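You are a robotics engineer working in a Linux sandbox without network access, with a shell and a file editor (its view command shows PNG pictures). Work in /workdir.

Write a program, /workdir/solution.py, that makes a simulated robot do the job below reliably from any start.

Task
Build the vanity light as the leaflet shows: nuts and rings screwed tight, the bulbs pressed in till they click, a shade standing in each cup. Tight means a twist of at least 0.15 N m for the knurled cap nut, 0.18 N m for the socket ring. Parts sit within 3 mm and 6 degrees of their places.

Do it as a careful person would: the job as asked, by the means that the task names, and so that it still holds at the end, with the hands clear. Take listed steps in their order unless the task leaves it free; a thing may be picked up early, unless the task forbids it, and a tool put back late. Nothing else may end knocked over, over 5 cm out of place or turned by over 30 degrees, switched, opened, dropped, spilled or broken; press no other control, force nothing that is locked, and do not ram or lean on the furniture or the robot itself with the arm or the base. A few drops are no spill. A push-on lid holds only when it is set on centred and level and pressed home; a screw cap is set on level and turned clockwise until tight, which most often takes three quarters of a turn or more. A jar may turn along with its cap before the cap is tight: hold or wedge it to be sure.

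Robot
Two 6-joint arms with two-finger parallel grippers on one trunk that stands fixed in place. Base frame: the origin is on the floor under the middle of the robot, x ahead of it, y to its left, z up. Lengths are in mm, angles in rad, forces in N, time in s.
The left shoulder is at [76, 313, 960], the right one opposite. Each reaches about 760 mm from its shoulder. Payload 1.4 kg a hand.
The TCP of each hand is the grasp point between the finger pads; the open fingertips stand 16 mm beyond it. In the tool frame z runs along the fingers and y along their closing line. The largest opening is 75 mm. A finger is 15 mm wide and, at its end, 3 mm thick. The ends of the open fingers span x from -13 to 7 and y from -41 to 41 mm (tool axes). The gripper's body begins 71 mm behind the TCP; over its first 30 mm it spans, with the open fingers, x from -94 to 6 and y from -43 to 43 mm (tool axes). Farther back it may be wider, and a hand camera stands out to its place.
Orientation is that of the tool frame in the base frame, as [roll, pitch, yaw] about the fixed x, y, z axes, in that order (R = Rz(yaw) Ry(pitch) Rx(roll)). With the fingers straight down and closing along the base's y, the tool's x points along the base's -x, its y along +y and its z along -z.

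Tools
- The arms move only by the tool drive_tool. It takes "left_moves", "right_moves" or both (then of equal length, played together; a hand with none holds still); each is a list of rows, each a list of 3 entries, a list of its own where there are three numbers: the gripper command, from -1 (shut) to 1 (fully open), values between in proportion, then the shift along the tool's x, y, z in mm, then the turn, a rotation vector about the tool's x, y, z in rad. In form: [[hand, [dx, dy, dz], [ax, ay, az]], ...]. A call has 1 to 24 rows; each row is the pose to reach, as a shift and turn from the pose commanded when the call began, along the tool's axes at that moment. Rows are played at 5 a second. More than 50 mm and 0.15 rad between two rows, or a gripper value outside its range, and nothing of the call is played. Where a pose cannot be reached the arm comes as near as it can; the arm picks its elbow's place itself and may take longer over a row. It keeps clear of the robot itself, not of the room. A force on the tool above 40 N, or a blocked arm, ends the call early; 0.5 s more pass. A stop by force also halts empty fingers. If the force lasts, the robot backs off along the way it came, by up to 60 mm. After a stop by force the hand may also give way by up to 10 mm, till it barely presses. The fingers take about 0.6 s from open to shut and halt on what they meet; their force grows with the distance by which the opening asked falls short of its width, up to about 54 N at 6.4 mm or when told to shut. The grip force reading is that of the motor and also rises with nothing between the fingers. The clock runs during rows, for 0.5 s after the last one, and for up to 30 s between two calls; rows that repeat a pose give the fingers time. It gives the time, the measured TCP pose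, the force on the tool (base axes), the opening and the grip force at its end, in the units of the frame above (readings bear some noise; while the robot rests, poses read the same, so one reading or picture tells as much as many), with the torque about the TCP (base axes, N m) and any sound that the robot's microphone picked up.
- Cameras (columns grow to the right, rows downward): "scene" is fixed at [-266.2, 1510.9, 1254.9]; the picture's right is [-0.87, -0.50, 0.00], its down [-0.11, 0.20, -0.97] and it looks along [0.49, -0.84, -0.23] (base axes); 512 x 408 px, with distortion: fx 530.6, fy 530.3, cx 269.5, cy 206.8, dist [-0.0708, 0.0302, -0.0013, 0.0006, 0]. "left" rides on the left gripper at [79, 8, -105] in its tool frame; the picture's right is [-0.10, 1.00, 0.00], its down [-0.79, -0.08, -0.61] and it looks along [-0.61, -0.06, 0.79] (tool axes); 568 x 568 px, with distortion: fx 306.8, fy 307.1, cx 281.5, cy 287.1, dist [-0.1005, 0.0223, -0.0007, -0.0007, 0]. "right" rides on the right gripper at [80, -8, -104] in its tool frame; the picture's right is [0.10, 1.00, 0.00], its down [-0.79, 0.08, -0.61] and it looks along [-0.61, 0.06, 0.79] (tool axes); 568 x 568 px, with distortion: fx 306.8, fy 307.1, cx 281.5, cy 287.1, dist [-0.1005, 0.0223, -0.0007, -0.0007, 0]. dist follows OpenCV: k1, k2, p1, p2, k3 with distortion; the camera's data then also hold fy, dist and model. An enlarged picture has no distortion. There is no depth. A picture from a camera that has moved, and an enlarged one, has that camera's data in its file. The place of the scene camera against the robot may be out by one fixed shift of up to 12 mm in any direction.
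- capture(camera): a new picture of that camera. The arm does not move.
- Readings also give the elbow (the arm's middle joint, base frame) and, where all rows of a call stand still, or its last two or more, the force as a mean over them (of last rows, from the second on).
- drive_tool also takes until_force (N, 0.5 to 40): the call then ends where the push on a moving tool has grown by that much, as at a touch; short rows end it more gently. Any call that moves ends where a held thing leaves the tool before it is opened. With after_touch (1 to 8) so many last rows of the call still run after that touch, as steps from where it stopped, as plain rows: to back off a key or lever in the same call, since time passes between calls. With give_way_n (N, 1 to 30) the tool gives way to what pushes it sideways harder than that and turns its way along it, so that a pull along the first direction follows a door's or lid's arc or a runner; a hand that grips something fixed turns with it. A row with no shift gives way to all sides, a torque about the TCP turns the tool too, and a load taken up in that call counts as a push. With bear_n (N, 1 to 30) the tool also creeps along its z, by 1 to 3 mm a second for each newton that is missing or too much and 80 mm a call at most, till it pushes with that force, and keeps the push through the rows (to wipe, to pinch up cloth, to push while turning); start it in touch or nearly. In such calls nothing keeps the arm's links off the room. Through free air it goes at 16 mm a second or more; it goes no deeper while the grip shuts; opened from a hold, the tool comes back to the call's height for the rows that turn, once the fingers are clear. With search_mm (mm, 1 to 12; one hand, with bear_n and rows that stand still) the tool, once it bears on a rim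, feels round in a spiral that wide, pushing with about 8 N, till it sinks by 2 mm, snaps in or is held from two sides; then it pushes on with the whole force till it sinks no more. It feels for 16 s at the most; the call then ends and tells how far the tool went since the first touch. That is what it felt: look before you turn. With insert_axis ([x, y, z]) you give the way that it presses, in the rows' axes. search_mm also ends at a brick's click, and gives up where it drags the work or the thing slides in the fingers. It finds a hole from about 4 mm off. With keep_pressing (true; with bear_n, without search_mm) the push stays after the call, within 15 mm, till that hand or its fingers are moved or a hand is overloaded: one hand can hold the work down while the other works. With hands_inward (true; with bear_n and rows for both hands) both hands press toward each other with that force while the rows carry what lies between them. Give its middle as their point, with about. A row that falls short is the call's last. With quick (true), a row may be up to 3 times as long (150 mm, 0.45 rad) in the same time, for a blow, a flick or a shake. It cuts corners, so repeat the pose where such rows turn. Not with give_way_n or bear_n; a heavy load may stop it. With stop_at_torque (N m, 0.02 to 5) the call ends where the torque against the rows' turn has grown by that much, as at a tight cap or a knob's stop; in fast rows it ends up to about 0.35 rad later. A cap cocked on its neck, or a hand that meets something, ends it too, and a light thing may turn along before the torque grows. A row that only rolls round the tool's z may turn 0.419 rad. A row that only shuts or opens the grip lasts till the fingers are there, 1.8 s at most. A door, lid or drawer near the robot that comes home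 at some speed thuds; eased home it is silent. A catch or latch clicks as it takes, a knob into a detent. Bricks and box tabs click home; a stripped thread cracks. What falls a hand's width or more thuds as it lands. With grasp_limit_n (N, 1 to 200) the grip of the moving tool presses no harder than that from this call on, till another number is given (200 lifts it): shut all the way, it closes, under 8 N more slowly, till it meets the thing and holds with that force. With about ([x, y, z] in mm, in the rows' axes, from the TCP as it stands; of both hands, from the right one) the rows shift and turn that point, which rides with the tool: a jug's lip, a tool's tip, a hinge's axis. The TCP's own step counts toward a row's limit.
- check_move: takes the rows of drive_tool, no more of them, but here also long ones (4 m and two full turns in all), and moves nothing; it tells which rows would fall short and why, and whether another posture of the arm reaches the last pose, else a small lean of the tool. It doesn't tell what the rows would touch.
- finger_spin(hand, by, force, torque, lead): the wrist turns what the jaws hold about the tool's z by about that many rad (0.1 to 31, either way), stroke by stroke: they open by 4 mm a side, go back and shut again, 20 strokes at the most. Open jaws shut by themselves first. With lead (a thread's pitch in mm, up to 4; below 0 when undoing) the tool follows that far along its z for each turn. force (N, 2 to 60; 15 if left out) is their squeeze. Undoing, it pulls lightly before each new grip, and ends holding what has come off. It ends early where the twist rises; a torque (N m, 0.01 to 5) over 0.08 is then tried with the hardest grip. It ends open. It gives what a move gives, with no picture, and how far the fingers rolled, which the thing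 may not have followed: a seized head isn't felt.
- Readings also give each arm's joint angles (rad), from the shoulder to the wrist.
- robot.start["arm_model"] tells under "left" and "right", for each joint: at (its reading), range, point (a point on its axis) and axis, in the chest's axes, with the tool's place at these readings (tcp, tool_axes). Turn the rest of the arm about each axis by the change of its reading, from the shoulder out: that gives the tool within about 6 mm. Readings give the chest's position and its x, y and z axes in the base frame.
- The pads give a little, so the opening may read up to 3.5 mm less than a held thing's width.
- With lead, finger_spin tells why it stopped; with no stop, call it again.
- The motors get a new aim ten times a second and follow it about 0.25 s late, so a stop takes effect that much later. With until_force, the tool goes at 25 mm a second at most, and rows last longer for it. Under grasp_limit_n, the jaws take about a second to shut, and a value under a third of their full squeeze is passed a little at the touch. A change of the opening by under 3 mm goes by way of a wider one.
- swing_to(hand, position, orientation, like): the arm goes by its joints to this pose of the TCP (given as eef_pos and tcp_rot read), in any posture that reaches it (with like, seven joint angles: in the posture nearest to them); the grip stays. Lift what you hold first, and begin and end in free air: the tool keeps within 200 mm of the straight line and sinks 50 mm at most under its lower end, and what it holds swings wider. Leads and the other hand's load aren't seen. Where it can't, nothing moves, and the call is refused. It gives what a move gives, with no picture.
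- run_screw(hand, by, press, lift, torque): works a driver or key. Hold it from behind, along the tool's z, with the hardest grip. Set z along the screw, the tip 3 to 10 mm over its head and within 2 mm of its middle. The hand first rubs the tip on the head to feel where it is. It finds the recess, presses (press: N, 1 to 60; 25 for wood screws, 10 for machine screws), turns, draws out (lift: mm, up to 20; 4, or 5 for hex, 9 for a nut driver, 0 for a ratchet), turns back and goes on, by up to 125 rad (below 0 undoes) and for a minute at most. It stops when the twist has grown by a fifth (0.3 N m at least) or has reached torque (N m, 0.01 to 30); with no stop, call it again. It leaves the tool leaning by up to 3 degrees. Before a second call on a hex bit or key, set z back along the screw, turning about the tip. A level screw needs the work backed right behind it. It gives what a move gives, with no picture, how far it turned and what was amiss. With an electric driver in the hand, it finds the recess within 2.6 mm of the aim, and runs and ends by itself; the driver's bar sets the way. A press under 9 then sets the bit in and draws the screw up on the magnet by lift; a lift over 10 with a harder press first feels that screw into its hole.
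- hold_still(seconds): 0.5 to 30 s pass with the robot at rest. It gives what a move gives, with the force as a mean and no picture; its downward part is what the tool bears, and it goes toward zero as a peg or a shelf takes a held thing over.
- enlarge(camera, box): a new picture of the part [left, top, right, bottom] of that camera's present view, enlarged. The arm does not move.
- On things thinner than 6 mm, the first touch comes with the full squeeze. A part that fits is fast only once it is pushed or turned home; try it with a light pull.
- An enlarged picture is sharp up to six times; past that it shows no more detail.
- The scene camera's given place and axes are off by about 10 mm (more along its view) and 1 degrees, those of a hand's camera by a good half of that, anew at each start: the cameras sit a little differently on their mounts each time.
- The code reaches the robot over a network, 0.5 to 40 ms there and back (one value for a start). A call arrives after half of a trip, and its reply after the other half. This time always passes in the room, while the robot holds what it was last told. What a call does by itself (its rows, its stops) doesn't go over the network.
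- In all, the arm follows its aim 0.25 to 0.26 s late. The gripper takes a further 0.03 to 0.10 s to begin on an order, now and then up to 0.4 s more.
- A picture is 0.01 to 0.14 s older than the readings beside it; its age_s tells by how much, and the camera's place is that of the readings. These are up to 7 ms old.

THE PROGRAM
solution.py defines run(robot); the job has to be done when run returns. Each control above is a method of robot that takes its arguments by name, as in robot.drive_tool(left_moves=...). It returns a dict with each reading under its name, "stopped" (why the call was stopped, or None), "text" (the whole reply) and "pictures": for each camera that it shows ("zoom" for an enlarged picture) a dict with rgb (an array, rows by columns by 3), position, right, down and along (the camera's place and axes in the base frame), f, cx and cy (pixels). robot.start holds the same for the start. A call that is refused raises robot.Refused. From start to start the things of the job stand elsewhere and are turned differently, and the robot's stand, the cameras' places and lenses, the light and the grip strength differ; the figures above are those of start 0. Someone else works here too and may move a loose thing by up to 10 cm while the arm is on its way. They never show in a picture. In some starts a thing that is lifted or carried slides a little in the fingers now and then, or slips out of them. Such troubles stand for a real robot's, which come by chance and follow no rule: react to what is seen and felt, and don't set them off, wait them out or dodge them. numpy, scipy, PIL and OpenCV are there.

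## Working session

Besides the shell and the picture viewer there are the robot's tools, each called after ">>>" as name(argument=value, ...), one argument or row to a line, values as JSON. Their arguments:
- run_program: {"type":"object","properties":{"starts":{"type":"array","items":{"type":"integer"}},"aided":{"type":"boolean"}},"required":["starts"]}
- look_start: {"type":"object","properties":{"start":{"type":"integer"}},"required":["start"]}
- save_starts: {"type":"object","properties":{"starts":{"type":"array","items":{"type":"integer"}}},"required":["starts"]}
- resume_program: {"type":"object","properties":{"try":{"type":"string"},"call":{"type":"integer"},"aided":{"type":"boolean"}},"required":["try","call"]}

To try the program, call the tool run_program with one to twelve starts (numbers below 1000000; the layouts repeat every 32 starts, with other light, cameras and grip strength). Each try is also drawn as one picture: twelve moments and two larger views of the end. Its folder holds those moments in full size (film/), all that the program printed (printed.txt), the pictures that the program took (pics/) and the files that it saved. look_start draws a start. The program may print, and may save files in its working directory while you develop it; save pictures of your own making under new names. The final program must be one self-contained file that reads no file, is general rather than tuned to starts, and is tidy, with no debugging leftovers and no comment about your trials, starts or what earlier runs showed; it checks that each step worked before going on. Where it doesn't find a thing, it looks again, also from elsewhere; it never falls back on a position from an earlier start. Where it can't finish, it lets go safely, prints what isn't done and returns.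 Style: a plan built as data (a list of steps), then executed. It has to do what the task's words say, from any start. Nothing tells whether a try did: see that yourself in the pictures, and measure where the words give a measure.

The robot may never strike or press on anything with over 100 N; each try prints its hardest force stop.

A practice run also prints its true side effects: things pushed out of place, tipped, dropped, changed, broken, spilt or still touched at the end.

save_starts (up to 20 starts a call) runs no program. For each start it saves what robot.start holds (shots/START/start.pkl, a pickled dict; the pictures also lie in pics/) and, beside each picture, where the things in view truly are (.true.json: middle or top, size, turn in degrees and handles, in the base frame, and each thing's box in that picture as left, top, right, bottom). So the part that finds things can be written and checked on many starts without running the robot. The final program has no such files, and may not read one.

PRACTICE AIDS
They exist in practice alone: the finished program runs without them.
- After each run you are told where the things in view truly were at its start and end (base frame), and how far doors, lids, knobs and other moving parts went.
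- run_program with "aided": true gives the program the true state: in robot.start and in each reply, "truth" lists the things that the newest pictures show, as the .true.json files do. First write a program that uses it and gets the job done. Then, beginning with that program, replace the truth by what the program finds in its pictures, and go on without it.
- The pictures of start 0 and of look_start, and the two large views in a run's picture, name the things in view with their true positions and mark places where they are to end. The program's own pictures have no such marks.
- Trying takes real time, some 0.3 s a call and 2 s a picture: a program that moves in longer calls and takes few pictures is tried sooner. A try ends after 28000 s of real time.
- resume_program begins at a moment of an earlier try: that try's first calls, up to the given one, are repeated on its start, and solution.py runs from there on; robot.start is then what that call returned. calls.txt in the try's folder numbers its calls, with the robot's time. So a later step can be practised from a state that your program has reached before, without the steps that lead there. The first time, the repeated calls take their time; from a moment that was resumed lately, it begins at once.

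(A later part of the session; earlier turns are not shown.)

>>> run_program(
  starts=[16,17,18,19,20,21,22,23,24,25],
)

```text
start 16: the program ran to its end; ended at 1756 s after 764 calls; force stops 0; side effects: none; picture: runs/048_start16/film.png
truly, at the start (base frame, mm): cover bar middle [278.0, -30.0, 744.0], turned -90.0 degrees; stem sleeve middle [297.0, 174.0, 750.0], turned -97.0 degrees; shade cup middle [388.0, 239.0, 748.0], turned -39.0 degrees; opal shade middle [349.0, -304.0, 782.0], turned 13.0 degrees; stem sleeve middle [354.0, 49.0, 750.0], turned -34.0 degrees; shade cup middle [403.0, 147.0, 748.0], turned -5.0 degrees; opal shade middle [424.0, -274.0, 782.0], turned -93.0 degrees; stem sleeve middle [360.0, -50.0, 750.0], turned -174.0 degrees; shade cup middle [528.0, 249.0, 748.0], turned -65.0 degrees; opal shade middle [510.0, -279.0, 782.0], turned -105.0 degrees; knurled cap nut middle [599.0, 237.0, 749.0], turned -12.0 degrees; knurled cap nut middle [597.0, -311.0, 749.0], turned -106.0 degrees; socket ring middle [405.0, -194.0, 753.0], turned -115.0 degrees; capsule bulb middle [319.0, 236.0, 766.0], turned -145.0 degrees; socket ring middle [383.0, -135.0, 753.0], turned -70.0 degrees; capsule bulb middle [347.0, -205.0, 766.0], turned 42.0 degrees
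truly, at the end (base frame, mm): cover bar middle [489.0, -31.0, 774.0], turned -90.0 degrees; stem sleeve middle [490.0, -30.0, 789.0], turned -128.0 degrees; shade cup middle [490.0, 81.0, 807.0], turned -60.0 degrees; opal shade middle [489.0, 81.0, 845.0], turned 30.0 degrees; stem sleeve middle [489.0, -140.0, 789.0], turned -65.0 degrees; shade cup middle [490.0, -140.0, 807.0], turned -35.0 degrees; opal shade middle [489.0, -140.0, 845.0], turned -104.0 degrees; shade cup middle [490.0, -29.0, 807.0], turned -96.0 degrees; opal shade middle [489.0, -29.0, 845.0], turned -66.0 degrees; knurled cap nut middle [490.0, 25.0, 788.0], turned -31.0 degrees; knurled cap nut middle [490.0, -85.0, 788.0], turned -108.0 degrees; capsule bulb middle [490.0, -30.0, 848.0], turned -89.0 degrees; capsule bulb middle [490.0, -140.0, 848.0], turned 86.0 degrees; socket ring middle [490.0, -140.0, 816.0], turned 58.0 degrees; capsule bulb middle [490.0, 80.0, 848.0], turned 97.0 degrees
The lamp is built.

start 17: the program ran to its end; ended at 1906 s after 850 calls; force stops 0; side effects: none; picture: runs/048_start17/film.png
truly, at the start (base frame, mm): cover bar middle [328.0, -99.0, 744.0], turned -88.0 degrees; stem sleeve middle [367.0, 142.0, 750.0], turned -90.0 degrees; shade cup middle [296.0, 142.0, 748.0], turned 105.0 degrees; opal shade middle [346.0, -318.0, 782.0], turned -56.0 degrees; stem sleeve middle [413.0, -75.0, 750.0], turned 133.0 degrees; shade cup middle [436.0, 43.0, 748.0], turned 34.0 degrees; opal shade middle [607.0, -354.0, 782.0], turned 19.0 degrees; stem sleeve middle [372.0, 197.0, 750.0], turned -94.0 degrees; shade cup middle [745.0, 215.0, 748.0], turned 125.0 degrees; opal shade middle [529.0, -328.0, 782.0],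 turned -174.0 degrees; knurled cap nut middle [480.0, 128.0, 749.0], turned -103.0 degrees; knurled cap nut middle [375.0, -391.0, 749.0], turned 44.0 degrees; socket ring middle [420.0, -319.0, 753.0], turned 9.0 degrees; capsule bulb middle [500.0, -78.0, 766.0], turned -72.0 degrees; socket ring middle [401.0, -213.0, 753.0], turned -80.0 degrees; capsule bulb middle [389.0, -136.0, 766.0], turned -11.0 degrees
truly, at the end (base frame, mm): cover bar middle [540.0, -79.0, 774.0], turned 90.0 degrees; stem sleeve middle [540.0, -80.0, 789.0], turned -120.0 degrees; shade cup middle [539.0, -190.0, 807.0], turned 55.0 degrees; opal shade middle [539.0, -190.0, 845.0], turned 33.0 degrees; stem sleeve middle [540.0, -190.0, 789.0], turned 122.0 degrees; shade cup middle [539.0, -80.0, 807.0], turned 13.0 degrees; opal shade middle [539.0, 28.0, 845.0], turned 59.0 degrees; stem sleeve middle [540.0, 29.0, 789.0], turned -125.0 degrees; shade cup middle [540.0, 29.0, 807.0], turned 124.0 degrees; opal shade middle [539.0, -80.0, 845.0], turned -136.0 degrees; knurled cap nut middle [540.0, -25.0, 788.0], turned -134.0 degrees; knurled cap nut middle [540.0, -135.0, 788.0], turned -4.0 degrees; socket ring middle [540.0, -190.0, 816.0], turned 14.0 degrees; capsule bulb middle [540.0, 30.0, 848.0], turned -91.0 degrees; socket ring middle [540.0, 30.0, 816.0], turned -66.0 degrees; capsule bulb middle [540.0, -80.0, 848.0], turned 87.0 degrees
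The lamp is built.

start 18: the program ran to its end; ended at 1898 s after 839 calls; force stops 1, the hardest at 40 N; side effects: none; picture: runs/048_start18/film.png
truly, at the start (base frame, mm): cover bar middle [328.0, 20.0, 744.0], turned -90.0 degrees; stem sleeve middle [464.0, 172.0, 750.0], turned -97.0 degrees; shade cup middle [388.0, 260.0, 748.0], turned 83.0 degrees; opal shade middle [466.0, -263.0, 782.0], turned -108.0 degrees; stem sleeve middle [403.0, 108.0, 750.0], turned 80.0 degrees; shade cup middle [503.0, 284.0, 748.0], turned -39.0 degrees; opal shade middle [628.0, -238.0, 782.0], turned -133.0 degrees; stem sleeve middle [408.0, 180.0, 750.0], turned 103.0 degrees; shade cup middle [637.0, 322.0, 748.0], turned -101.0 degrees; opal shade middle [536.0, -187.0, 782.0], turned 84.0 degrees; knurled cap nut middle [293.0, 305.0, 749.0], turned -32.0 degrees; knurled cap nut middle [395.0, 57.0, 749.0], turned 92.0 degrees; socket ring middle [351.0, -283.0, 753.0], turned -64.0 degrees; capsule bulb middle [319.0, 209.0, 766.0], turned 94.0 degrees; socket ring middle [405.0, -151.0, 753.0], turned -151.0 degrees; capsule bulb middle [491.0, 44.0, 766.0], turned 120.0 degrees
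truly, at the end (base frame, mm): cover bar middle [540.0, 19.0, 774.0], turned -90.0 degrees; stem sleeve middle [540.0, 130.0, 789.0], turned -118.0 degrees; shade cup middle [539.0, 130.0, 807.0], turned -7.0 degrees; opal shade middle [541.0, -89.0, 845.0], turned -49.0 degrees; stem sleeve middle [540.0, -90.0, 789.0], turned 50.0 degrees; shade cup middle [540.0, 21.0, 807.0], turned -39.0 degrees; opal shade middle [539.0, 130.0, 845.0], turned -95.0 degrees; stem sleeve middle [540.0, 20.0, 789.0], turned 73.0 degrees; shade cup middle [540.0, -89.0, 807.0], turned -112.0 degrees; opal shade middle [540.0, 20.0, 845.0], turned 94.0 degrees; knurled cap nut middle [540.0, -35.0, 788.0], turned -103.0 degrees; knurled cap nut middle [540.0, 75.0, 788.0], turned 72.0 degrees; socket ring middle [540.0, -90.0, 816.0], turned -139.0 degrees; capsule bulb middle [540.0, -90.0, 848.0], turned 86.0 degrees; socket ring middle [540.0, 20.0, 816.0], turned -147.0 degrees; capsule bulb middle [540.0, 130.0, 848.0], turned 95.0 degrees
put on the nut at +55 mm: the right arm was stopped: stopped in row 24 (right hand): the force on the tool passed its limit at 40 N (the readings are from after the stop); the commanded pose is now the measured one
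The lamp is built.

start 19: the program ran to its end; ended at 2271 s after 1061 calls; force stops 0; side effects: none; picture: runs/048_start19/film.png
truly, at the start (base frame, mm): cover bar middle [378.0, -32.0, 744.0], turned -89.0 degrees; stem sleeve middle [503.0, 165.0, 750.0], turned -42.0 degrees; shade cup middle [432.0, 239.0, 748.0], turned -97.0 degrees; opal shade middle [354.0, -247.0, 782.0], turned 121.0 degrees; stem sleeve middle [357.0, 206.0, 750.0], turned 147.0 degrees; shade cup middle [530.0, 276.0, 748.0], turned 11.0 degrees; opal shade middle [364.0, -330.0, 782.0], turned 143.0 degrees; stem sleeve middle [503.0, -137.0, 750.0], turned 117.0 degrees; shade cup middle [632.0, 233.0, 748.0], turned 42.0 degrees; opal shade middle [695.0, -326.0, 782.0], turned 16.0 degrees; knurled cap nut middle [458.0, 100.0, 749.0], turned 90.0 degrees; knurled cap nut middle [445.0, -309.0, 749.0], turned -54.0 degrees; socket ring middle [497.0, -312.0, 753.0], turned 3.0 degrees; socket ring middle [618.0, -325.0, 753.0], turned -22.0 degrees; capsule bulb middle [521.0, 106.0, 766.0], turned -20.0 degrees; socket ring middle [507.0, -231.0, 753.0], turned 173.0 degrees
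truly, at the end (base frame, mm): cover bar middle [590.0, -29.0, 774.0], turned -90.0 degrees; stem sleeve middle [590.0, 80.0, 789.0], turned -52.0 degrees; shade cup middle [590.0, -139.0, 807.0], turned -149.0 degrees; opal shade middle [590.0, 80.0, 845.0], turned 160.0 degrees; stem sleeve middle [590.0, -29.0, 789.0], turned 107.0 degrees; shade cup middle [590.0, -29.0, 807.0], turned 1.0 degrees; opal shade middle [591.0, -139.0, 845.0], turned -115.0 degrees; stem sleeve middle [590.0, -139.0, 789.0], turned 145.0 degrees; shade cup middle [589.0, 80.0, 807.0], turned 22.0 degrees; opal shade middle [590.0, -29.0, 845.0], turned 46.0 degrees; knurled cap nut middle [590.0, 25.0, 788.0], turned 55.0 degrees; knurled cap nut middle [590.0, -85.0, 788.0], turned 7.0 degrees; capsule bulb middle [590.0, -140.0, 848.0], turned 90.0 degrees; socket ring middle [590.0, -140.0, 816.0], turned -164.0 degrees
put on the sleeve at +110 mm: the sleeve is not where it should be
put on the bulb at +0 mm: the bulb did not click
The lamp is built.

start 20: the program ran to its end; ended at 2233 s after 1041 calls; force stops 0; side effects: none; picture: runs/048_start20/film.png
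truly, at the start (base frame, mm): cover bar middle [369.0, 63.0, 744.0], turned -91.0 degrees; stem sleeve middle [724.0, 350.0, 750.0], turned 103.0 degrees; shade cup middle [446.0, 365.0, 748.0], turned 104.0 degrees; opal shade middle [367.0, -226.0, 782.0], turned 33.0 degrees; stem sleeve middle [517.0, -81.0, 750.0], turned 107.0 degrees; shade cup middle [358.0, 359.0, 748.0], turned 83.0 degrees; opal shade middle [535.0, -207.0, 782.0], turned -87.0 degrees; stem sleeve middle [440.0, 94.0, 750.0], turned -140.0 degrees; shade cup middle [541.0, 310.0, 748.0], turned 179.0 degrees; opal shade middle [609.0, -184.0, 782.0], turned 5.0 degrees; knurled cap nut middle [478.0, 285.0, 749.0], turned 140.0 degrees; knurled cap nut middle [347.0, -153.0, 749.0], turned 124.0 degrees; socket ring middle [461.0, -246.0, 753.0], turned 15.0 degrees; capsule bulb middle [523.0, -155.0, 766.0], turned -85.0 degrees; socket ring middle [449.0, -29.0, 753.0], turned -97.0 degrees; capsule bulb middle [437.0, 199.0, 766.0], turned -170.0 degrees
truly, at the end (base frame, mm): cover bar middle [591.0, 69.0, 774.0], turned -90.0 degrees; stem sleeve middle [590.0, 70.0, 789.0], turned 82.0 degrees; shade cup middle [589.0, -40.0, 807.0], turned 121.0 degrees; opal shade middle [589.0, 180.0, 845.0], turned 82.0 degrees; stem sleeve middle [590.0, 180.0, 789.0], turned 142.0 degrees; shade cup middle [589.0, 180.0, 807.0], turned 127.0 degrees; opal shade middle [590.0, 71.0, 845.0], turned -37.0 degrees; stem sleeve middle [590.0, -39.0, 789.0], turned -141.0 degrees; shade cup middle [589.0, 70.0, 807.0], turned 148.0 degrees; opal shade middle [589.0, -40.0, 845.0], turned 23.0 degrees; knurled cap nut middle [590.0, 125.0, 788.0], turned 90.0 degrees; knurled cap nut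 middle [590.0, 15.0, 788.0], turned 147.0 degrees; socket ring middle [590.0, -40.0, 816.0], turned -33.0 degrees; capsule bulb middle [590.0, -40.0, 848.0], turned -93.0 degrees
put on the sleeve at -110 mm: the left hand lost its hold
put on the sleeve at +110 mm: the right hand lost its hold
put on the sleeve at +110 mm: the right hand lost its hold
put on the cup at -110 mm: the left hand lost its hold
The lamp is built.

start 21: the program ran to its end; ended at 3103 s after 1320 calls; force stops 0; side effects: light shade broken; picture: runs/048_start21/film.png
truly, at the start (base frame, mm): cover bar middle [278.0, -130.0, 744.0], turned -90.0 degrees; stem sleeve middle [248.0, 172.0, 750.0], turned 158.0 degrees; shade cup middle [328.0, 115.0, 748.0], turned -63.0 degrees; opal shade middle [339.0, -418.0, 782.0], turned -98.0 degrees; stem sleeve middle [353.0, 39.0, 750.0], turned -116.0 degrees; shade cup middle [432.0, 117.0, 748.0], turned -15.0 degrees; opal shade middle [490.0, -448.0, 782.0], turned 97.0 degrees; stem sleeve middle [557.0, 204.0, 750.0], turned 90.0 degrees; shade cup middle [571.0, 137.0, 748.0], turned -111.0 degrees; opal shade middle [567.0, -436.0, 782.0], turned -56.0 degrees; knurled cap nut middle [350.0, -234.0, 749.0], turned -147.0 degrees; knurled cap nut middle [528.0, -323.0, 749.0], turned 125.0 degrees; socket ring middle [383.0, -315.0, 753.0], turned 130.0 degrees; capsule bulb middle [606.0, -371.0, 766.0], turned -156.0 degrees; socket ring middle [344.0, -129.0, 753.0], turned -21.0 degrees; capsule bulb middle [423.0, -418.0, 766.0], turned -145.0 degrees
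truly, at the end (base frame, mm): cover bar middle [490.0, -131.0, 774.0], turned -90.0 degrees; stem sleeve middle [489.0, -130.0, 789.0], turned 97.0 degrees; shade cup middle [489.0, -240.0, 807.0], turned -96.0 degrees; opal shade middle [3837.0, 8821.0, -60001.0], turned 117.0 degrees; stem sleeve middle [490.0, -241.0, 789.0], turned -156.0 degrees; shade cup middle [490.0, -130.0, 807.0], turned -45.0 degrees; opal shade middle [491.0, -129.0, 845.0], turned 153.0 degrees; stem sleeve middle [490.0, -20.0, 789.0], turned 60.0 degrees; shade cup middle [491.0, -20.0, 807.0], turned -132.0 degrees; opal shade middle [491.0, -21.0, 845.0], turned -15.0 degrees; knurled cap nut middle [490.0, -185.0, 788.0], turned -148.0 degrees; knurled cap nut middle [490.0, -75.0, 788.0], turned 171.0 degrees; socket ring middle [490.0, -240.0, 816.0], turned 125.0 degrees; capsule bulb middle [490.0, -20.0, 848.0], turned -92.0 degrees; capsule bulb middle [490.0, -130.0, 848.0], turned -92.0 degrees; capsule bulb middle [490.0, -240.0, 848.0], turned -93.0 degrees
put on the nut at -55 mm: the right hand lost its hold
put on the shade at +110 mm: the right hand lost its hold
put on the shade at +110 mm: no shade is in sight
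put on the shade at +110 mm: no shade is in sight
put on the shade at +110 mm: no shade is in sight
put on the shade at +110 mm: no shade is in sight
Not done: put on the shade at +110 mm

start 22: the program ran to its end; ended at 1922 s after 872 calls; force stops 0; side effects: none; picture: runs/048_start22/film.png
truly, at the start (base frame, mm): cover bar middle [366.0, -19.0, 744.0], turned -92.0 degrees; stem sleeve middle [439.0, -9.0, 750.0], turned -75.0 degrees; shade cup middle [440.0, 238.0, 748.0], turned -99.0 degrees; opal shade middle [465.0, -173.0, 782.0], turned 123.0 degrees; stem sleeve middle [358.0, 287.0, 750.0], turned -29.0 degrees; shade cup middle [533.0, 247.0, 748.0], turned -109.0 degrees; opal shade middle [572.0, -307.0, 782.0], turned -97.0 degrees; stem sleeve middle [485.0, 163.0, 750.0], turned -20.0 degrees; shade cup middle [630.0, 230.0, 748.0], turned -104.0 degrees; opal shade middle [751.0, -320.0, 782.0], turned -168.0 degrees; knurled cap nut middle [723.0, 228.0, 749.0], turned 122.0 degrees; knurled cap nut middle [433.0, -97.0, 749.0], turned 100.0 degrees; socket ring middle [536.0, -211.0, 753.0], turned 103.0 degrees; capsule bulb middle [541.0, -68.0, 766.0], turned 25.0 degrees; socket ring middle [460.0, -319.0, 753.0], turned -122.0 degrees; capsule bulb middle [370.0, 209.0, 766.0], turned 161.0 degrees
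truly, at the end (base frame, mm): cover bar middle [590.0, -31.0, 774.0], turned -90.0 degrees; stem sleeve middle [590.0, -141.0, 789.0], turned -75.0 degrees; shade cup middle [589.0, 80.0, 807.0], turned -60.0 degrees; opal shade middle [589.0, 81.0, 845.0], turned 152.0 degrees; stem sleeve middle [589.0, -31.0, 789.0], turned -41.0 degrees; shade cup middle [589.0, -30.0, 807.0], turned -101.0 degrees; opal shade middle [589.0, -140.0, 845.0], turned -78.0 degrees; stem sleeve middle [590.0, 80.0, 789.0], turned -40.0 degrees; shade cup middle [589.0, -140.0, 807.0], turned -84.0 degrees; opal shade middle [590.0, -29.0, 845.0], turned -147.0 degrees; knurled cap nut middle [590.0, 25.0, 788.0], turned 136.0 degrees; knurled cap nut middle [590.0, -85.0, 788.0], turned 68.0 degrees; socket ring middle [590.0, -140.0, 816.0], turned -136.0 degrees; capsule bulb middle [590.0, -140.0, 848.0], turned 86.0 degrees
The lamp is built.

start 23: the program ran to its end; ended at 2155 s after 920 calls; force stops 0; side effects: none; picture: runs/048_start23/film.png
truly, at the start (base frame, mm): cover bar middle [328.0, -80.0, 744.0], turned -90.0 degrees; stem sleeve middle [396.0, -121.0, 750.0], turned 32.0 degrees; shade cup middle [359.0, 169.0, 748.0], turned -103.0 degrees; opal shade middle [350.0, -322.0, 782.0], turned 179.0 degrees; stem sleeve middle [484.0, -63.0, 750.0], turned 86.0 degrees; shade cup middle [537.0, 165.0, 748.0], turned -139.0 degrees; opal shade middle [452.0, -309.0, 782.0], turned -175.0 degrees; stem sleeve middle [389.0, 25.0, 750.0], turned -101.0 degrees; shade cup middle [657.0, 198.0, 748.0], turned -18.0 degrees; opal shade middle [612.0, -329.0, 782.0], turned 116.0 degrees; knurled cap nut middle [466.0, 114.0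, 749.0], turned -99.0 degrees; knurled cap nut middle [458.0, 31.0, 749.0], turned -131.0 degrees; socket ring middle [537.0, -286.0, 753.0], turned -56.0 degrees; capsule bulb middle [393.0, -221.0, 766.0], turned -138.0 degrees; socket ring middle [376.0, -392.0, 753.0], turned 135.0 degrees; capsule bulb middle [477.0, -155.0, 748.0], turned -171.0 degrees
truly, at the end (base frame, mm): cover bar middle [540.0, -81.0, 774.0], turned -90.0 degrees; stem sleeve middle [540.0, 29.0, 789.0], turned 60.0 degrees; shade cup middle [539.0, -190.0, 807.0], turned -154.0 degrees; opal shade middle [541.0, -79.0, 845.0], turned 138.0 degrees; stem sleeve middle [540.0, -190.0, 789.0], turned 86.0 degrees; shade cup middle [540.0, 29.0, 807.0], turned -148.0 degrees; opal shade middle [539.0, -190.0, 845.0], turned 165.0 degrees; stem sleeve middle [540.0, -80.0, 789.0], turned -121.0 degrees; shade cup middle [540.0, -79.0, 807.0], turned -19.0 degrees; opal shade middle [540.0, 29.0, 845.0], turned 125.0 degrees; knurled cap nut middle [540.0, -25.0, 788.0], turned -152.0 degrees; knurled cap nut middle [540.0, -135.0, 788.0], turned -165.0 degrees; socket ring middle [540.0, -190.0, 816.0], turned -104.0 degrees; capsule bulb middle [540.0, 30.0, 848.0], turned -94.0 degrees; socket ring middle [540.0, -80.0, 816.0], turned 99.0 degrees; capsule bulb middle [540.0, -190.0, 848.0], turned -93.0 degrees
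put on the bulb at +110 mm: the bulb cannot be reached
The lamp is built.

start 24: the program ran to its end; ended at 1858 s after 827 calls; force stops 0; side effects: none; picture: runs/048_start24/film.png
truly, at the start (base frame, mm): cover bar middle [365.0, -148.0, 744.0], turned -93.0 degrees; stem sleeve middle [451.0, -94.0, 750.0], turned 45.0 degrees; shade cup middle [413.0, 70.0, 748.0], turned -12.0 degrees; opal shade middle [439.0, -408.0, 782.0], turned 112.0 degrees; stem sleeve middle [380.0, 149.0, 750.0], turned 138.0 degrees; shade cup middle [455.0, 160.0, 748.0], turned 4.0 degrees; opal shade middle [580.0, -412.0, 782.0], turned -65.0 degrees; stem sleeve middle [541.0, 79.0, 750.0], turned -131.0 degrees; shade cup middle [662.0, 142.0, 748.0], turned -35.0 degrees; opal shade middle [677.0, -412.0, 782.0], turned 31.0 degrees; knurled cap nut middle [572.0, 148.0, 749.0], turned -21.0 degrees; knurled cap nut middle [448.0, -247.0, 749.0], turned -20.0 degrees; socket ring middle [603.0, -331.0, 753.0], turned -176.0 degrees; capsule bulb middle [635.0, -38.0, 766.0], turned 162.0 degrees; socket ring middle [495.0, -320.0, 753.0], turned -146.0 degrees; capsule bulb middle [438.0, -187.0, 766.0], turned 89.0 degrees
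truly, at the end (base frame, mm): cover bar middle [590.0, -131.0, 774.0], turned -90.0 degrees; stem sleeve middle [590.0, -240.0, 789.0], turned 25.0 degrees; shade cup middle [589.0, -240.0, 807.0], turned -52.0 degrees; opal shade middle [589.0, -241.0, 845.0], turned 101.0 degrees; stem sleeve middle [590.0, -130.0, 789.0], turned 97.0 degrees; shade cup middle [590.0, -130.0, 807.0], turned -26.0 degrees; opal shade middle [590.0, -130.0, 845.0], turned -16.0 degrees; stem sleeve middle [590.0, -21.0, 789.0], turned -139.0 degrees; shade cup middle [590.0, -20.0, 807.0], turned -25.0 degrees; opal shade middle [591.0, -19.0, 845.0], turned 73.0 degrees; knurled cap nut middle [590.0, -75.0, 788.0], turned -31.0 degrees; knurled cap nut middle [590.0, -185.0, 788.0], turned -80.0 degrees; socket ring middle [590.0, -20.0, 816.0], turned -165.0 degrees; capsule bulb middle [590.0, -240.0, 848.0], turned 94.0 degrees; socket ring middle [590.0, -240.0, 816.0], turned -149.0 degrees; capsule bulb middle [590.0, -20.0, 848.0], turned 94.0 degrees
The lamp is built.

start 25: the program ran to its end; ended at 1853 s after 889 calls; force stops 0; side effects: none; picture: runs/048_start25/film.png
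truly, at the start (base frame, mm): cover bar middle [362.0, -34.0, 744.0], turned -89.0 degrees; stem sleeve middle [503.0, 304.0, 750.0], turned 120.0 degrees; shade cup middle [354.0, 262.0, 748.0], turned 3.0 degrees; opal shade middle [480.0, -167.0, 782.0], turned 87.0 degrees; stem sleeve middle [530.0, 32.0, 750.0], turned 47.0 degrees; shade cup middle [421.0, 186.0, 748.0], turned 98.0 degrees; opal shade middle [504.0, -90.0, 782.0], turned 4.0 degrees; stem sleeve middle [579.0, 325.0, 750.0], turned 180.0 degrees; shade cup middle [516.0, 199.0, 748.0], turned 137.0 degrees; knurled cap nut middle [418.0, 283.0, 749.0], turned 30.0 degrees; knurled cap nut middle [432.0, -98.0, 749.0], turned -83.0 degrees; socket ring middle [362.0, -275.0, 753.0], turned 136.0 degrees; capsule bulb middle [548.0, 97.0, 766.0], turned -36.0 degrees; socket ring middle [434.0, 94.0, 753.0], turned -40.0 degrees; capsule bulb middle [537.0, -185.0, 766.0], turned 139.0 degrees; socket ring middle [785.0, -235.0, 753.0], turned -123.0 degrees
truly, at the end (base frame, mm): cover bar middle [590.0, 20.0, 774.0], turned -90.0 degrees; stem sleeve middle [590.0, 130.0, 789.0], turned 100.0 degrees; shade cup middle [589.0, 19.0, 807.0], turned -38.0 degrees; opal shade middle [480.0, -167.0, 782.0], turned 87.0 degrees; stem sleeve middle [590.0, -90.0, 789.0], turned 56.0 degrees; shade cup middle [590.0, -90.0, 807.0], turned 58.0 degrees; opal shade middle [503.0, -89.0, 782.0], turned 7.0 degrees; stem sleeve middle [591.0, 20.0, 789.0], turned 149.0 degrees; shade cup middle [589.0, 130.0, 807.0], turned 127.0 degrees; opal shade middle [551.0, -270.0, 782.0], turned -47.0 degrees; knurled cap nut middle [590.0, 75.0, 788.0], turned -58.0 degrees; knurled cap nut middle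 [590.0, -35.0, 788.0], turned -83.0 degrees; socket ring middle [590.0, 20.0, 816.0], turned 150.0 degrees; capsule bulb middle [548.0, 97.0, 766.0], turned -36.0 degrees; socket ring middle [590.0, 130.0, 816.0], turned -45.0 degrees; capsule bulb middle [537.0, -185.0, 766.0], turned 139.0 degrees
put on the ring at +110 mm: the ring cannot be reached
put on the ring at +110 mm: the ring cannot be reached
put on the ring at +110 mm: the ring cannot be reached
put on the ring at +110 mm: the ring cannot be reached
put on the ring at +110 mm: the ring cannot be reached
Not done: put on the ring at +110 mm; screw tight the ring at +110 mm; put on the bulb at +0 mm; put on the bulb at -110 mm; put on the bulb at +110 mm; put on the shade at +0 mm; put on the shade at -110 mm; put on the shade at +110 mm
```

```bash
cd /workdir/runs; ls 048_start21 048_start21/film; ls 048_start21/pics | wc -l; head -5 048_start21/calls.txt | cut -c1-300; grep -n -i "thud\|crack\|left the\|stopped\|slip" 048_start21/calls.txt | cut -c1-220 | head
```

```text
048_start21:
calls.txt
film
film.png
pics
printed.txt
solution.py

048_start21/film:
00_0s.png
01_54s.png
02_156s.png
03_268s.png
04_430s.png
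05_664s.png
06_1017s.png
07_1258s.png
08_1553s.png
09_1915s.png
10_2502s.png
11_3103s.png
1026
1 2.1 s drive_tool
2 4.7 s drive_tool
3 4.7 s capture
4 9.4 s drive_tool
5 9.5 s capture
```

View /workdir/runs/048_start25/film.png

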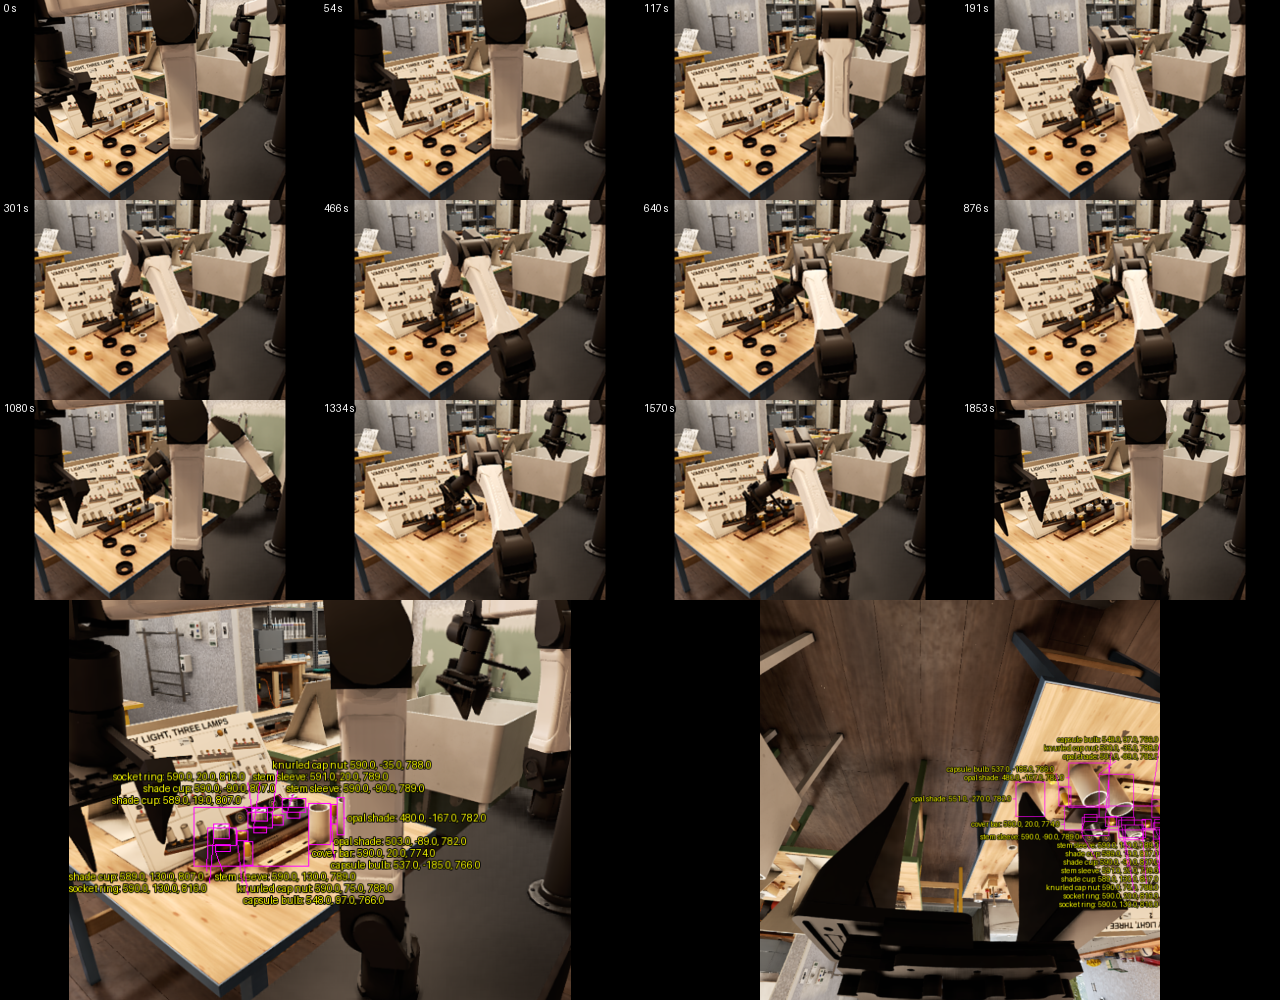

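```bash
cd /workdir/dev; cat src/h_planning.py
```

```text
# --------------------------------------------------------------------------
# Planning: how to hold a part, from where to look, and which way to go
# --------------------------------------------------------------------------

Handling = namedtuple('Handling', 'width heights squeeze')
Fit = namedtuple('Fit', 'clear mouth rest seat slant short beyond astray')
Screwing = namedtuple('Screwing', 'height apart shut')
Choice = namedtuple('Choice', 'cost arm grasp')

# The width between the pads, how high over the part's foot the fingertips may end, and the grip force.
HANDLING = {
    'bar': Handling(56.0, (2.5,), 50),
    'nut': Handling(22.8, (3.0,), 35),
    'sleeve': Handling(29.8, (3.5,), 35),
    'cup': Handling(56.9, (3.0,), 35),
    'ring': Handling(32.3, (8.0, 15.5), 35),
    'bulb': Handling(15.3, (22.0, 29.0, 35.0), 28),
    'shade': Handling(49.1, (48.0, 62.0), 20),
}
# The height of a part's foot on the base: clear of all, where it meets its mouth, where it comes to rest, and at the
# end. Then its slant at the mouth, how far short of it it is set down (past it, if it goes in and not over), how far
# beyond it is dragged, and how far aside it would have to be to sink beside its mouth.
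FITS = {
    'bar': Fit(SOCKET_TOP, SOCKET_TOP, 29.8, 29.8, 0.0, 3.5, 11, 20),
    'nut': Fit(STUD_TOP, STUD_TOP, 45.0, 38.7, 0.18, 3.5, 11, 8),
    'sleeve': Fit(SOCKET_TOP, SOCKET_TOP, 38.7, 38.7, 0.14, 3.5, 11, 14),
    'cup': Fit(SOCKET_TOP, SOCKET_TOP, 58.5, 58.5, 0.14, 3.5, 9, 14),
    'ring': Fit(SOCKET_TOP, SOCKET_TOP, 67.0, 62.6, 0.14, 3.5, 11, 14),
    'bulb': Fit(SOCKET_TOP, SOCKET_TOP, 81.0, 81.0, 0.16, -3.0, 8, 7),
    'shade': Fit(135.0, 74.4, 62.3, 62.3, 0.06, -1.5, 8, 7),
}
# The fingertips' height over the seat, the opening between strokes, and one at which the pads slip before a thread
# can strip.
SCREWING = {'nut': Screwing(5.0, 32.8, 18.8), 'ring': Screwing(16.5, 47.0, 29.3)}
STROKE_STEP = 0.08
BAR_ROLL = 0.095
HEADINGS = np.arange(36) * np.pi / 18
LEAST_GAP, HOVER = 1.5, 40.0
DETOUR = 12.0  # what it costs to set a part down and take it anew


def width_of(kind, grasp=np.eye(4)):
    """How wide a part is between the pads: across its axis, or from end to end."""
    return 2 * BOUNDS[kind][0][2] if abs(grasp[2, 1]) > 0.9 else HANDLING[kind].width


def opening_for(kind, grasp=np.eye(4)):
    return min(width_of(kind, grasp) + (10 if abs(grasp[2, 1]) > 0.9 else 16), FULL_OPENING)


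def fingertip_drop(tilt):
    """How far the fingertips reach below the pinch."""
    corners = np.array([(FINGER_FRONT, 0, FINGER[0, 0]), (FINGER[0, 1], 0, FINGER[0, 0])]) - PINCH
    return -(tool_axes(0, tilt)[..., 2, :] @ corners.T).min(-1)


def grasps_of(kind):
    """Tool poses in a part's axes, a row for each way to hold it and a column for each heading, and their costs."""
    if kind == 'bar':
        along, tilt, lean = grid(np.arange(-60, 61, 20), np.arange(0, 0.7, 0.2), np.arange(-6, 7) * 0.075)
        height = HANDLING[kind].heights[0] + fingertip_drop(tilt) - 30 * np.abs(np.tan(lean))
        grasps = pose(np.c_[along, 0 * along, height], tool_axes(0, tilt, lean)) @ pose(-PINCH)
        toppling = np.maximum(np.abs(lean) - BAR_THICKNESS / HANDLING[kind].width, 0)  # squeezed, it turns on edge
        costs = (along / 30) ** 2 + tilt + 9 * np.abs(lean) + 200 * toppling ** 2
        return pose(rotation=about(UP, HEADINGS[::18])) @ grasps[:, None], costs[:, None]
    tilt, tip, back = grid(np.arange(-14, 15) * 0.15, HANDLING[kind].heights, (0, 5) if kind == 'bulb' else (0,))
    height = tip + fingertip_drop(tilt)
    grasps = pose(np.outer(height, UP), tool_axes(0, tilt)) @ pose(-PINCH - np.outer(back, UP))
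    costs = np.c_[(tilt - 0.3) ** 2 + 0.02 * (tip - tip.min()) + back]
    if kind == 'bulb':  # the turn of its tongue shows best from a corner
        costs = costs + 1.5 * np.cos(2 * HEADINGS) ** 4
    return pose(rotation=about(UP, HEADINGS)) @ grasps[:, None], costs


def end_grasps(kind):
    """Tool poses that hold a lying part by its ends."""
    side, tilt, back = grid([-1, 1], HEADINGS, np.array([0, 1, 2]) * (4 if kind in TWO_WAY else 2.5))
    return pose(BOUNDS[kind][0], about(AHEAD, side * np.pi / 2) @ about(LEFT, tilt)) @ pose(-PINCH - np.outer(back, UP))


GRASPS = {kind: grasps_of(kind) for kind in HANDLING}


def flatness(kind, grasp):
    """The cost of fitting a nut with a hand so flat that its camera can hardly see the lamp."""
    return (kind == 'nut') * 100 * np.maximum(np.arccos(np.clip(-grasp[..., 2, 2], -1, 1)) - 0.75, 0) ** 2


def held_at(kind, x, height):
    """The pose on the base of a part on its way down; to save reach, the bar slants as far as its holes allow."""
    return pose((x, 0, height), about(AHEAD, BAR_ROLL * (kind == 'bar')))


def raised(tool, height):
    """A tool moved up by this much, but square to its closing line."""
    across = tool[..., :3, 1]
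    return shifted(tool, height * unit(UP - across * across[..., 2:]))


def from_above(tools):
    return [raised(tools, height) for height in (0, HOVER / 2, HOVER)]


def strain(arm, joints):
    """How awkward a posture is; endless beyond the joints' limits."""
    low, high = arm.limits()
    room = np.minimum(joints - low, high - joints)
    cost = (np.exp(-room / [0.1, 0.1, 0.25, 0.1, 0.15, 0.1]) * [2, 2, 4, 2, 2, 2]).sum(-1)
    return np.where(room.min(-1) > 0, cost + 0.3 * joints[..., 4] ** 2 + 0.1 * joints[..., 5] ** 2, np.inf)


def spins_of(kind):
    """The turns about its own axis that leave a part looking the same."""
    return pose(rotation=about(UP, HEADINGS[::18 if kind in ('bar', 'bulb') else 1]))


def load_of(arm):
    """Points of what an arm carries, in its tool's axes."""
    return carry(arm.held.anchor, arm.held.shape.skin()[::2]) if arm.held else None


class Planner:
    def __init__(self, scene):
        self.scene = scene

    def costs(self, arm, stages, opening, ample=4.0):
        """The cost of each of some tool poses that are given stage by stage; a gap that is not ample is dear."""
        joints = arm.solve(np.array(stages))
        mishaps = np.exp(-(length(joints[..., None, :] - arm.mishaps) / 0.35) ** 2).sum(-1)
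        costs = (strain(arm, joints) + np.minimum(1.2 * mishaps ** 2, 6)).max(0)
        gaps = np.full(costs.shape, FAR_ENOUGH)
        for stage in joints:
            left = np.isfinite(costs) & (gaps > LEAST_GAP)
            if left.any():
                gaps[left] = np.minimum(gaps[left], self.scene.clearance(arm, stage[left], opening, company=False))
        costs = costs + 0.5 * np.maximum(6 - gaps, 0) + 6 * np.maximum(ample - gaps, 0)
        return np.where(gaps > LEAST_GAP, costs, np.inf)

    def pinching(self, kind, where, tools, width):
        """The cost of what else would get between fingers that are shut on a part at this pose."""
        faces = np.array([(x, side * width / 2, z) for z, back, _ in FINGER[3:]
                          for x in np.linspace(back, FINGER_FRONT, 7) for side in (-1, 1)])
        others = [thing for thing in self.scene.things if thing.parent not in self.scene.arms
                  and (thing.kind == kind) * 3 <= length((thing.pose() - where)[:3, 3]) < thing.radius + 140]
        return 4 * np.maximum(0.5 - self.scene.gap_at(carry(tools, faces), others).min(-1), 0)

    def grasp_costs(self, kind, where, stages=from_above, grasps=None):
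        """For each arm and grasp, the cost of holding a part at this pose."""
        grasps = GRASPS[kind][0] if grasps is None else grasps
        tools, sample = where @ grasps, grasps.reshape(-1, 4, 4)[0]
        slope = 1 if kind == 'bar' else 0.5 if abs(sample[2, 1]) > 0.9 else 0.2
        level = (np.abs(tools[..., 2, 1]) < slope) & (tools[..., 2, 2] < -0.3)
        shut_tips = carry(tools, FINGER[0, 0] * UP + np.outer([-0.5, 0.5], LEFT) * width_of(kind, sample))
        level &= self.scene.gap_at(shut_tips, [self.scene.table]).min(-1) > LEAST_GAP
        costs = np.full((2,) + level.shape, np.inf)
        for i, arm in enumerate(self.scene.arms):
            if level.any():
                costs[i, level] = self.costs(arm, stages(tools[level]), opening_for(kind, sample))
        usable = np.isfinite(costs).any(0)
        if usable.any():
            costs[:, usable] += self.pinching(kind, where, tools[usable], width_of(kind, sample))
        return costs

    def placement(self, kind, x):
        """The lowest pose at which a part has to be held for its place, and the tool's stages on the way there."""
        fit = FITS[kind]
        lowest = fit.rest + (14 if kind == 'bar' else 0)
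        slant = pose(PINCH, about(-LEFT, fit.slant)) @ pose(-PINCH)

        def stages(tools):
            rises = np.linspace(0, fit.clear + 12 - lowest, 4)
            return [shifted(tools, rise * UP) for rise in rises] + [shifted(tools, (fit.mouth - lowest) * UP) @ slant]
        return self.scene.base.pose() @ held_at(kind, x, lowest), stages

    def placing(self, kind, x):
        """For each arm and grasp, the cost of bringing a part to its place."""
        return self.grasp_costs(kind, *self.placement(kind, x)) + flatness(kind, GRASPS[kind][0])

    def match(self, kind, picking, placing):
        """The best arm and grasp for both ends of a carry."""
        grasps, costs = GRASPS[kind]
        shifts = range(0, grasps.shape[1], grasps.shape[1] // len(spins_of(kind)))
        totals = costs + picking + 1.5 * np.min([np.roll(placing, shift, -1) for shift in shifts], 0)
        side, row, column = np.unravel_index(totals.argmin(), totals.shape)
        return Choice(totals.min(), self.scene.arms[side], grasps[row, column])

    def choose(self, kind, places):
        """The part for the first of these places, so that the others are served well too, and how to take it."""
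        parts = [part for part in self.scene.loose() if part.kind == kind]
        if not parts:
            raise Trouble(f'no {kind} is in sight')
        picking = {part: self.grasp_costs(kind, part.pose()) for part in parts}
        placing = [self.placing(kind, x) for x in places[:len(parts)]]
        direct = {part: [self.match(kind, picking[part], costs) for costs in placing] for part in parts}
        part = min(permutations(parts, len(placing)), key=lambda order: sum(
            min(direct[part][i].cost, DETOUR if np.isfinite(picking[part]).any() else 9 * DETOUR / (i + 1))
            for i, part in enumerate(order)))[0]
        best = direct[part][0]
        if best.cost > DETOUR:
            best = min(best, self.detour(part, placing[0]), key=lambda option: option.cost)
        return part, best

    def endwise(self, part):
        """The best way to take a lying part by its ends."""
        grasps = end_grasps(part.kind)
        tools = part.pose() @ grasps
        above = carry(tools, PINCH[None])[:, 0, 2] - part.middle()[2]
        costs = self.grasp_costs(part.kind, part.pose(), grasps=grasps) + 3 * tools[:, 2, 2] + 0.3 * above
        side, best = np.unravel_index(costs.argmin(), costs.shape)
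        return Choice(costs.min() if part.kind not in ('bar', 'shade') else np.inf, self.scene.arms[side], grasps[best])

    def detour(self, part, placing):
        """The best way to take a part to a free spot from which it can go on."""
        picking, best = self.grasp_costs(part.kind, part.pose()), Choice(np.inf, None, None)
        for _, there, onward in self.stopovers(part, part.pose(), placing) if np.isfinite(picking).any() else ():
            first = self.match(part.kind, picking, there)
            best = min(best, first._replace(cost=first.cost + onward + DETOUR / 2), key=lambda option: option.cost)
        return best

    def hemmed_in(self, needed):
        """The loose parts that will be in the way or out of reach when the lamp has grown up to their turn."""
        anchors, found = {part: part.anchor for part in self.scene.loose()}, []
        for kind in dict.fromkeys(kind for kind, _ in needed):
            seats = dict(zip((part for part in anchors if part.kind == kind), (x for key, x in needed if key == kind)))
            for part, x in seats.items():
                part.anchor = pose((x, 0, FITS[kind].seat))
            for part in seats if kind != 'bar' else ():
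                seat, part.anchor = part.anchor, anchors[part]
                under_bar = (np.abs(carry(part.anchor, part.shape.skin())[:, :2]) < [168, 31]).all(1).any()
                if under_bar or self.grasp_costs(kind, part.pose()).min() > DETOUR:
                    found.append(part)
                part.anchor = seat
        for part, anchor in anchors.items():
            part.anchor = anchor
        return found

    def spots(self, kind):
        """A few free places on the table; the bar's jut out over the edge."""
        if kind == 'bar':
            ahead, aside, yaws = grid([14, 40, 70], np.arange(-100, 101, 25), [np.pi / 2])
        else:
            ahead, aside, yaws = grid(np.arange(45, 220, 25), np.arange(-300, 301, 25), [0])
        places = self.scene.table.pose() @ pose(np.c_[ahead, aside, 0 * ahead], about(UP, yaws))
        room = self.scene.room_at(carry(places, SHAPES[kind].skin()[::4])).min(1)
        merit = np.minimum(room, 60) - 0.15 * length(places[:, :2, 3] - [400, 0]) - 0.5 * ahead * (kind == 'bar')
        room[places[:, 0, 3] < 265] = 0
        chosen = []
        for i in np.argsort(-merit):
            if room[i] > 8 and len(chosen) < 8 and all(length((places[i] - other)[:3, 3]) > 45 for other in chosen):
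                chosen.append(places[i])
        return chosen

    def stopovers(self, part, was, placing):
        """Ways to leave a part on the table, each with the grasp costs there and the cost of the carry onward.

        A part that was not upright may also be laid on its side.
        """
        kind, rests = part.kind, pose(rotation=about(UP, HEADINGS[:18:6] if part.kind == 'bulb' else [0]))
        if was[2, 2] < 0.95:
            lying = tipped(kind, np.pi / 2) @ pose(rotation=about(UP, np.arctan2(was[2, 1], -was[2, 0])))
            rests = [*rests, *pose(rotation=about(UP, HEADINGS[::3])) @ lying]
        self.scene.things.remove(part)
        spots = [place @ rest for place in self.spots(kind) for rest in rests]
        options = [(spot, self.grasp_costs(kind, spot)) for spot in spots
                   if self.scene.room_at(carry(spot, part.shape.skin()[::4])).min() > 6]
        self.scene.things.append(part)
        return [(spot, there, min(self.match(kind, there, placing).cost, DETOUR * (5 - spot[2, 2])))
                for spot, there in options]

    def best_spin(self, arm, where, stages=from_above):
        """The cost and the best turn about its axis for bringing the carried part to a pose."""
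        kind, grasp = arm.held.kind, inverse(arm.held.anchor)
        spins = spins_of(kind)
        costs = self.costs(arm, stages(where @ spins @ grasp), opening_for(kind, grasp), 2.0)
        costs += self.pinching(kind, where, where @ spins @ grasp, width_of(kind, grasp))
        return costs.min(), spins[costs.argmin()]

    def stroke(self, kind, x):
        """The arm and the tool poses on the base, in clockwise order, of a long clear stroke round a threaded part."""
        tilts, headings = np.arange(-0.15, 1.25, 0.1)[:, None], np.pi / 2 - np.arange(-30, 31) * STROKE_STEP
        heights = FITS[kind].seat + SCREWING[kind].height + fingertip_drop(tilts)
        tools = pose(x * AHEAD + heights[..., None] * UP, tool_axes(headings, tilts)) @ pose(-PINCH)
        options = []
        for arm in self.scene.arms:
            costs = self.costs(arm, [self.scene.base.pose() @ tools], SCREWING[kind].apart, 2.5)
            reach = self.costs(arm, from_above(self.scene.base.pose() @ tools[:, ::2]), SCREWING[kind].apart, 2.5)
            for count in range(2, 13):
                worst = np.lib.stride_tricks.sliding_window_view(costs, 2 * count + 1, 1).max(2)[:, ::2]
                totals = 25 / count + 0.5 * worst + 0.2 * reach[:, :worst.shape[1]]
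                row, first = np.unravel_index(totals.argmin(), totals.shape)
                options.append((totals.min(), arm, tools[row, 2 * first:2 * (first + count) + 1]))
        cost, arm, tools = min(options, key=lambda option: option[0])
        if not np.isfinite(cost):
            raise Trouble(f'there is no room to turn the {kind}')
        return arm, tools

    def viewpoint(self, arm, target, heading, slant, distance, lowest):
        """Joints from which the camera looks at a point about as asked, or None."""
        swing, dip, stretch = grid(np.linspace(-0.6, 0.6, 9), np.linspace(-0.3, 0.45, 6), np.linspace(-0.2, 0.4, 5))
        axes = tool_axes(heading + swing, slant + dip - 0.21)
        eyes = target - (distance * (1 + stretch))[:, None] * tool_axes(heading + swing, slant + dip)[..., 2]
        tools = pose(eyes - axes @ arm.camera.anchor[:3, 3], axes)
        joints = arm.solve(tools)
        costs = swing ** 2 + 2 * dip ** 2 + 4 * stretch ** 2 + 0.05 * strain(arm, joints)
        usable = np.isfinite(costs) & (tools[:, 2, 3] > lowest) & (tools[:, 0, 3] > 290)
        order = [i for i in np.argsort(costs) if usable[i]]
        for some in np.array_split(order, len(order) // 20 + 1) if order else ():
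            good = self.scene.clearance(arm, joints[some], FULL_OPENING) > 25
            if good.any():
                return joints[some[good.argmax()]]
        return None

    @staticmethod
    def drawn_back(arm, joints, height, back):
        """The postures of an arm that rises to a height and then comes nearer to its mount."""
        tool = arm.pose(joints)
        tool = shifted(tool, max(height - tool[2, 3], 0) * UP)
        inward = unit((arm.mount.pose() - tool)[:3, 3] * [1, 1, 0])
        least_bend, (low, high) = min(joints[2] - STRAIGHT_ELBOW, arm.least_bend() + 0.24), arm.limits()
        postures = arm.solve(shifted(tool, np.outer([0, back], inward)), least_bend)
        return list(np.clip(postures, np.minimum(low, joints), np.maximum(high, joints)))

    def way(self, arm, target):
        """The shortest clear path of a few simple ones, or None."""
        paths = [[arm.joints, target]]
        heights, retreats = TABLE_HEIGHT + np.array([0, 90, 130, 180, 240, 310]), (0, 70, 160)
        for height, back, forth in zip(*grid(heights, retreats, retreats)):
            paths.append([arm.joints] + self.drawn_back(arm, arm.joints, height, back)
                         + self.drawn_back(arm, target, height, forth)[::-1] + [target])
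        opening, load = max(arm.opening, 10), load_of(arm)
        ends = self.scene.clearance(arm, np.array([arm.joints, target]), opening, load)
        paths.sort(key=lambda path: row_sizes(np.array(path)).sum())
        for room, path in product((20, 10, 4), paths):
            samples = spaced(path, 14)
            gone = np.cumsum(row_sizes(np.vstack([arm.joints, samples])))
            near_ends = np.minimum(ends[0] + room / 200 * gone, ends[1] + room / 200 * (gone[-1] - gone))
            needed = np.minimum(room, near_ends - 4)
            if all((self.scene.clearance(arm, samples[first::3], opening, load) > needed[first::3]).all()
                   for first in range(min(3, len(samples)))):
                return path[1:]
        return None
```

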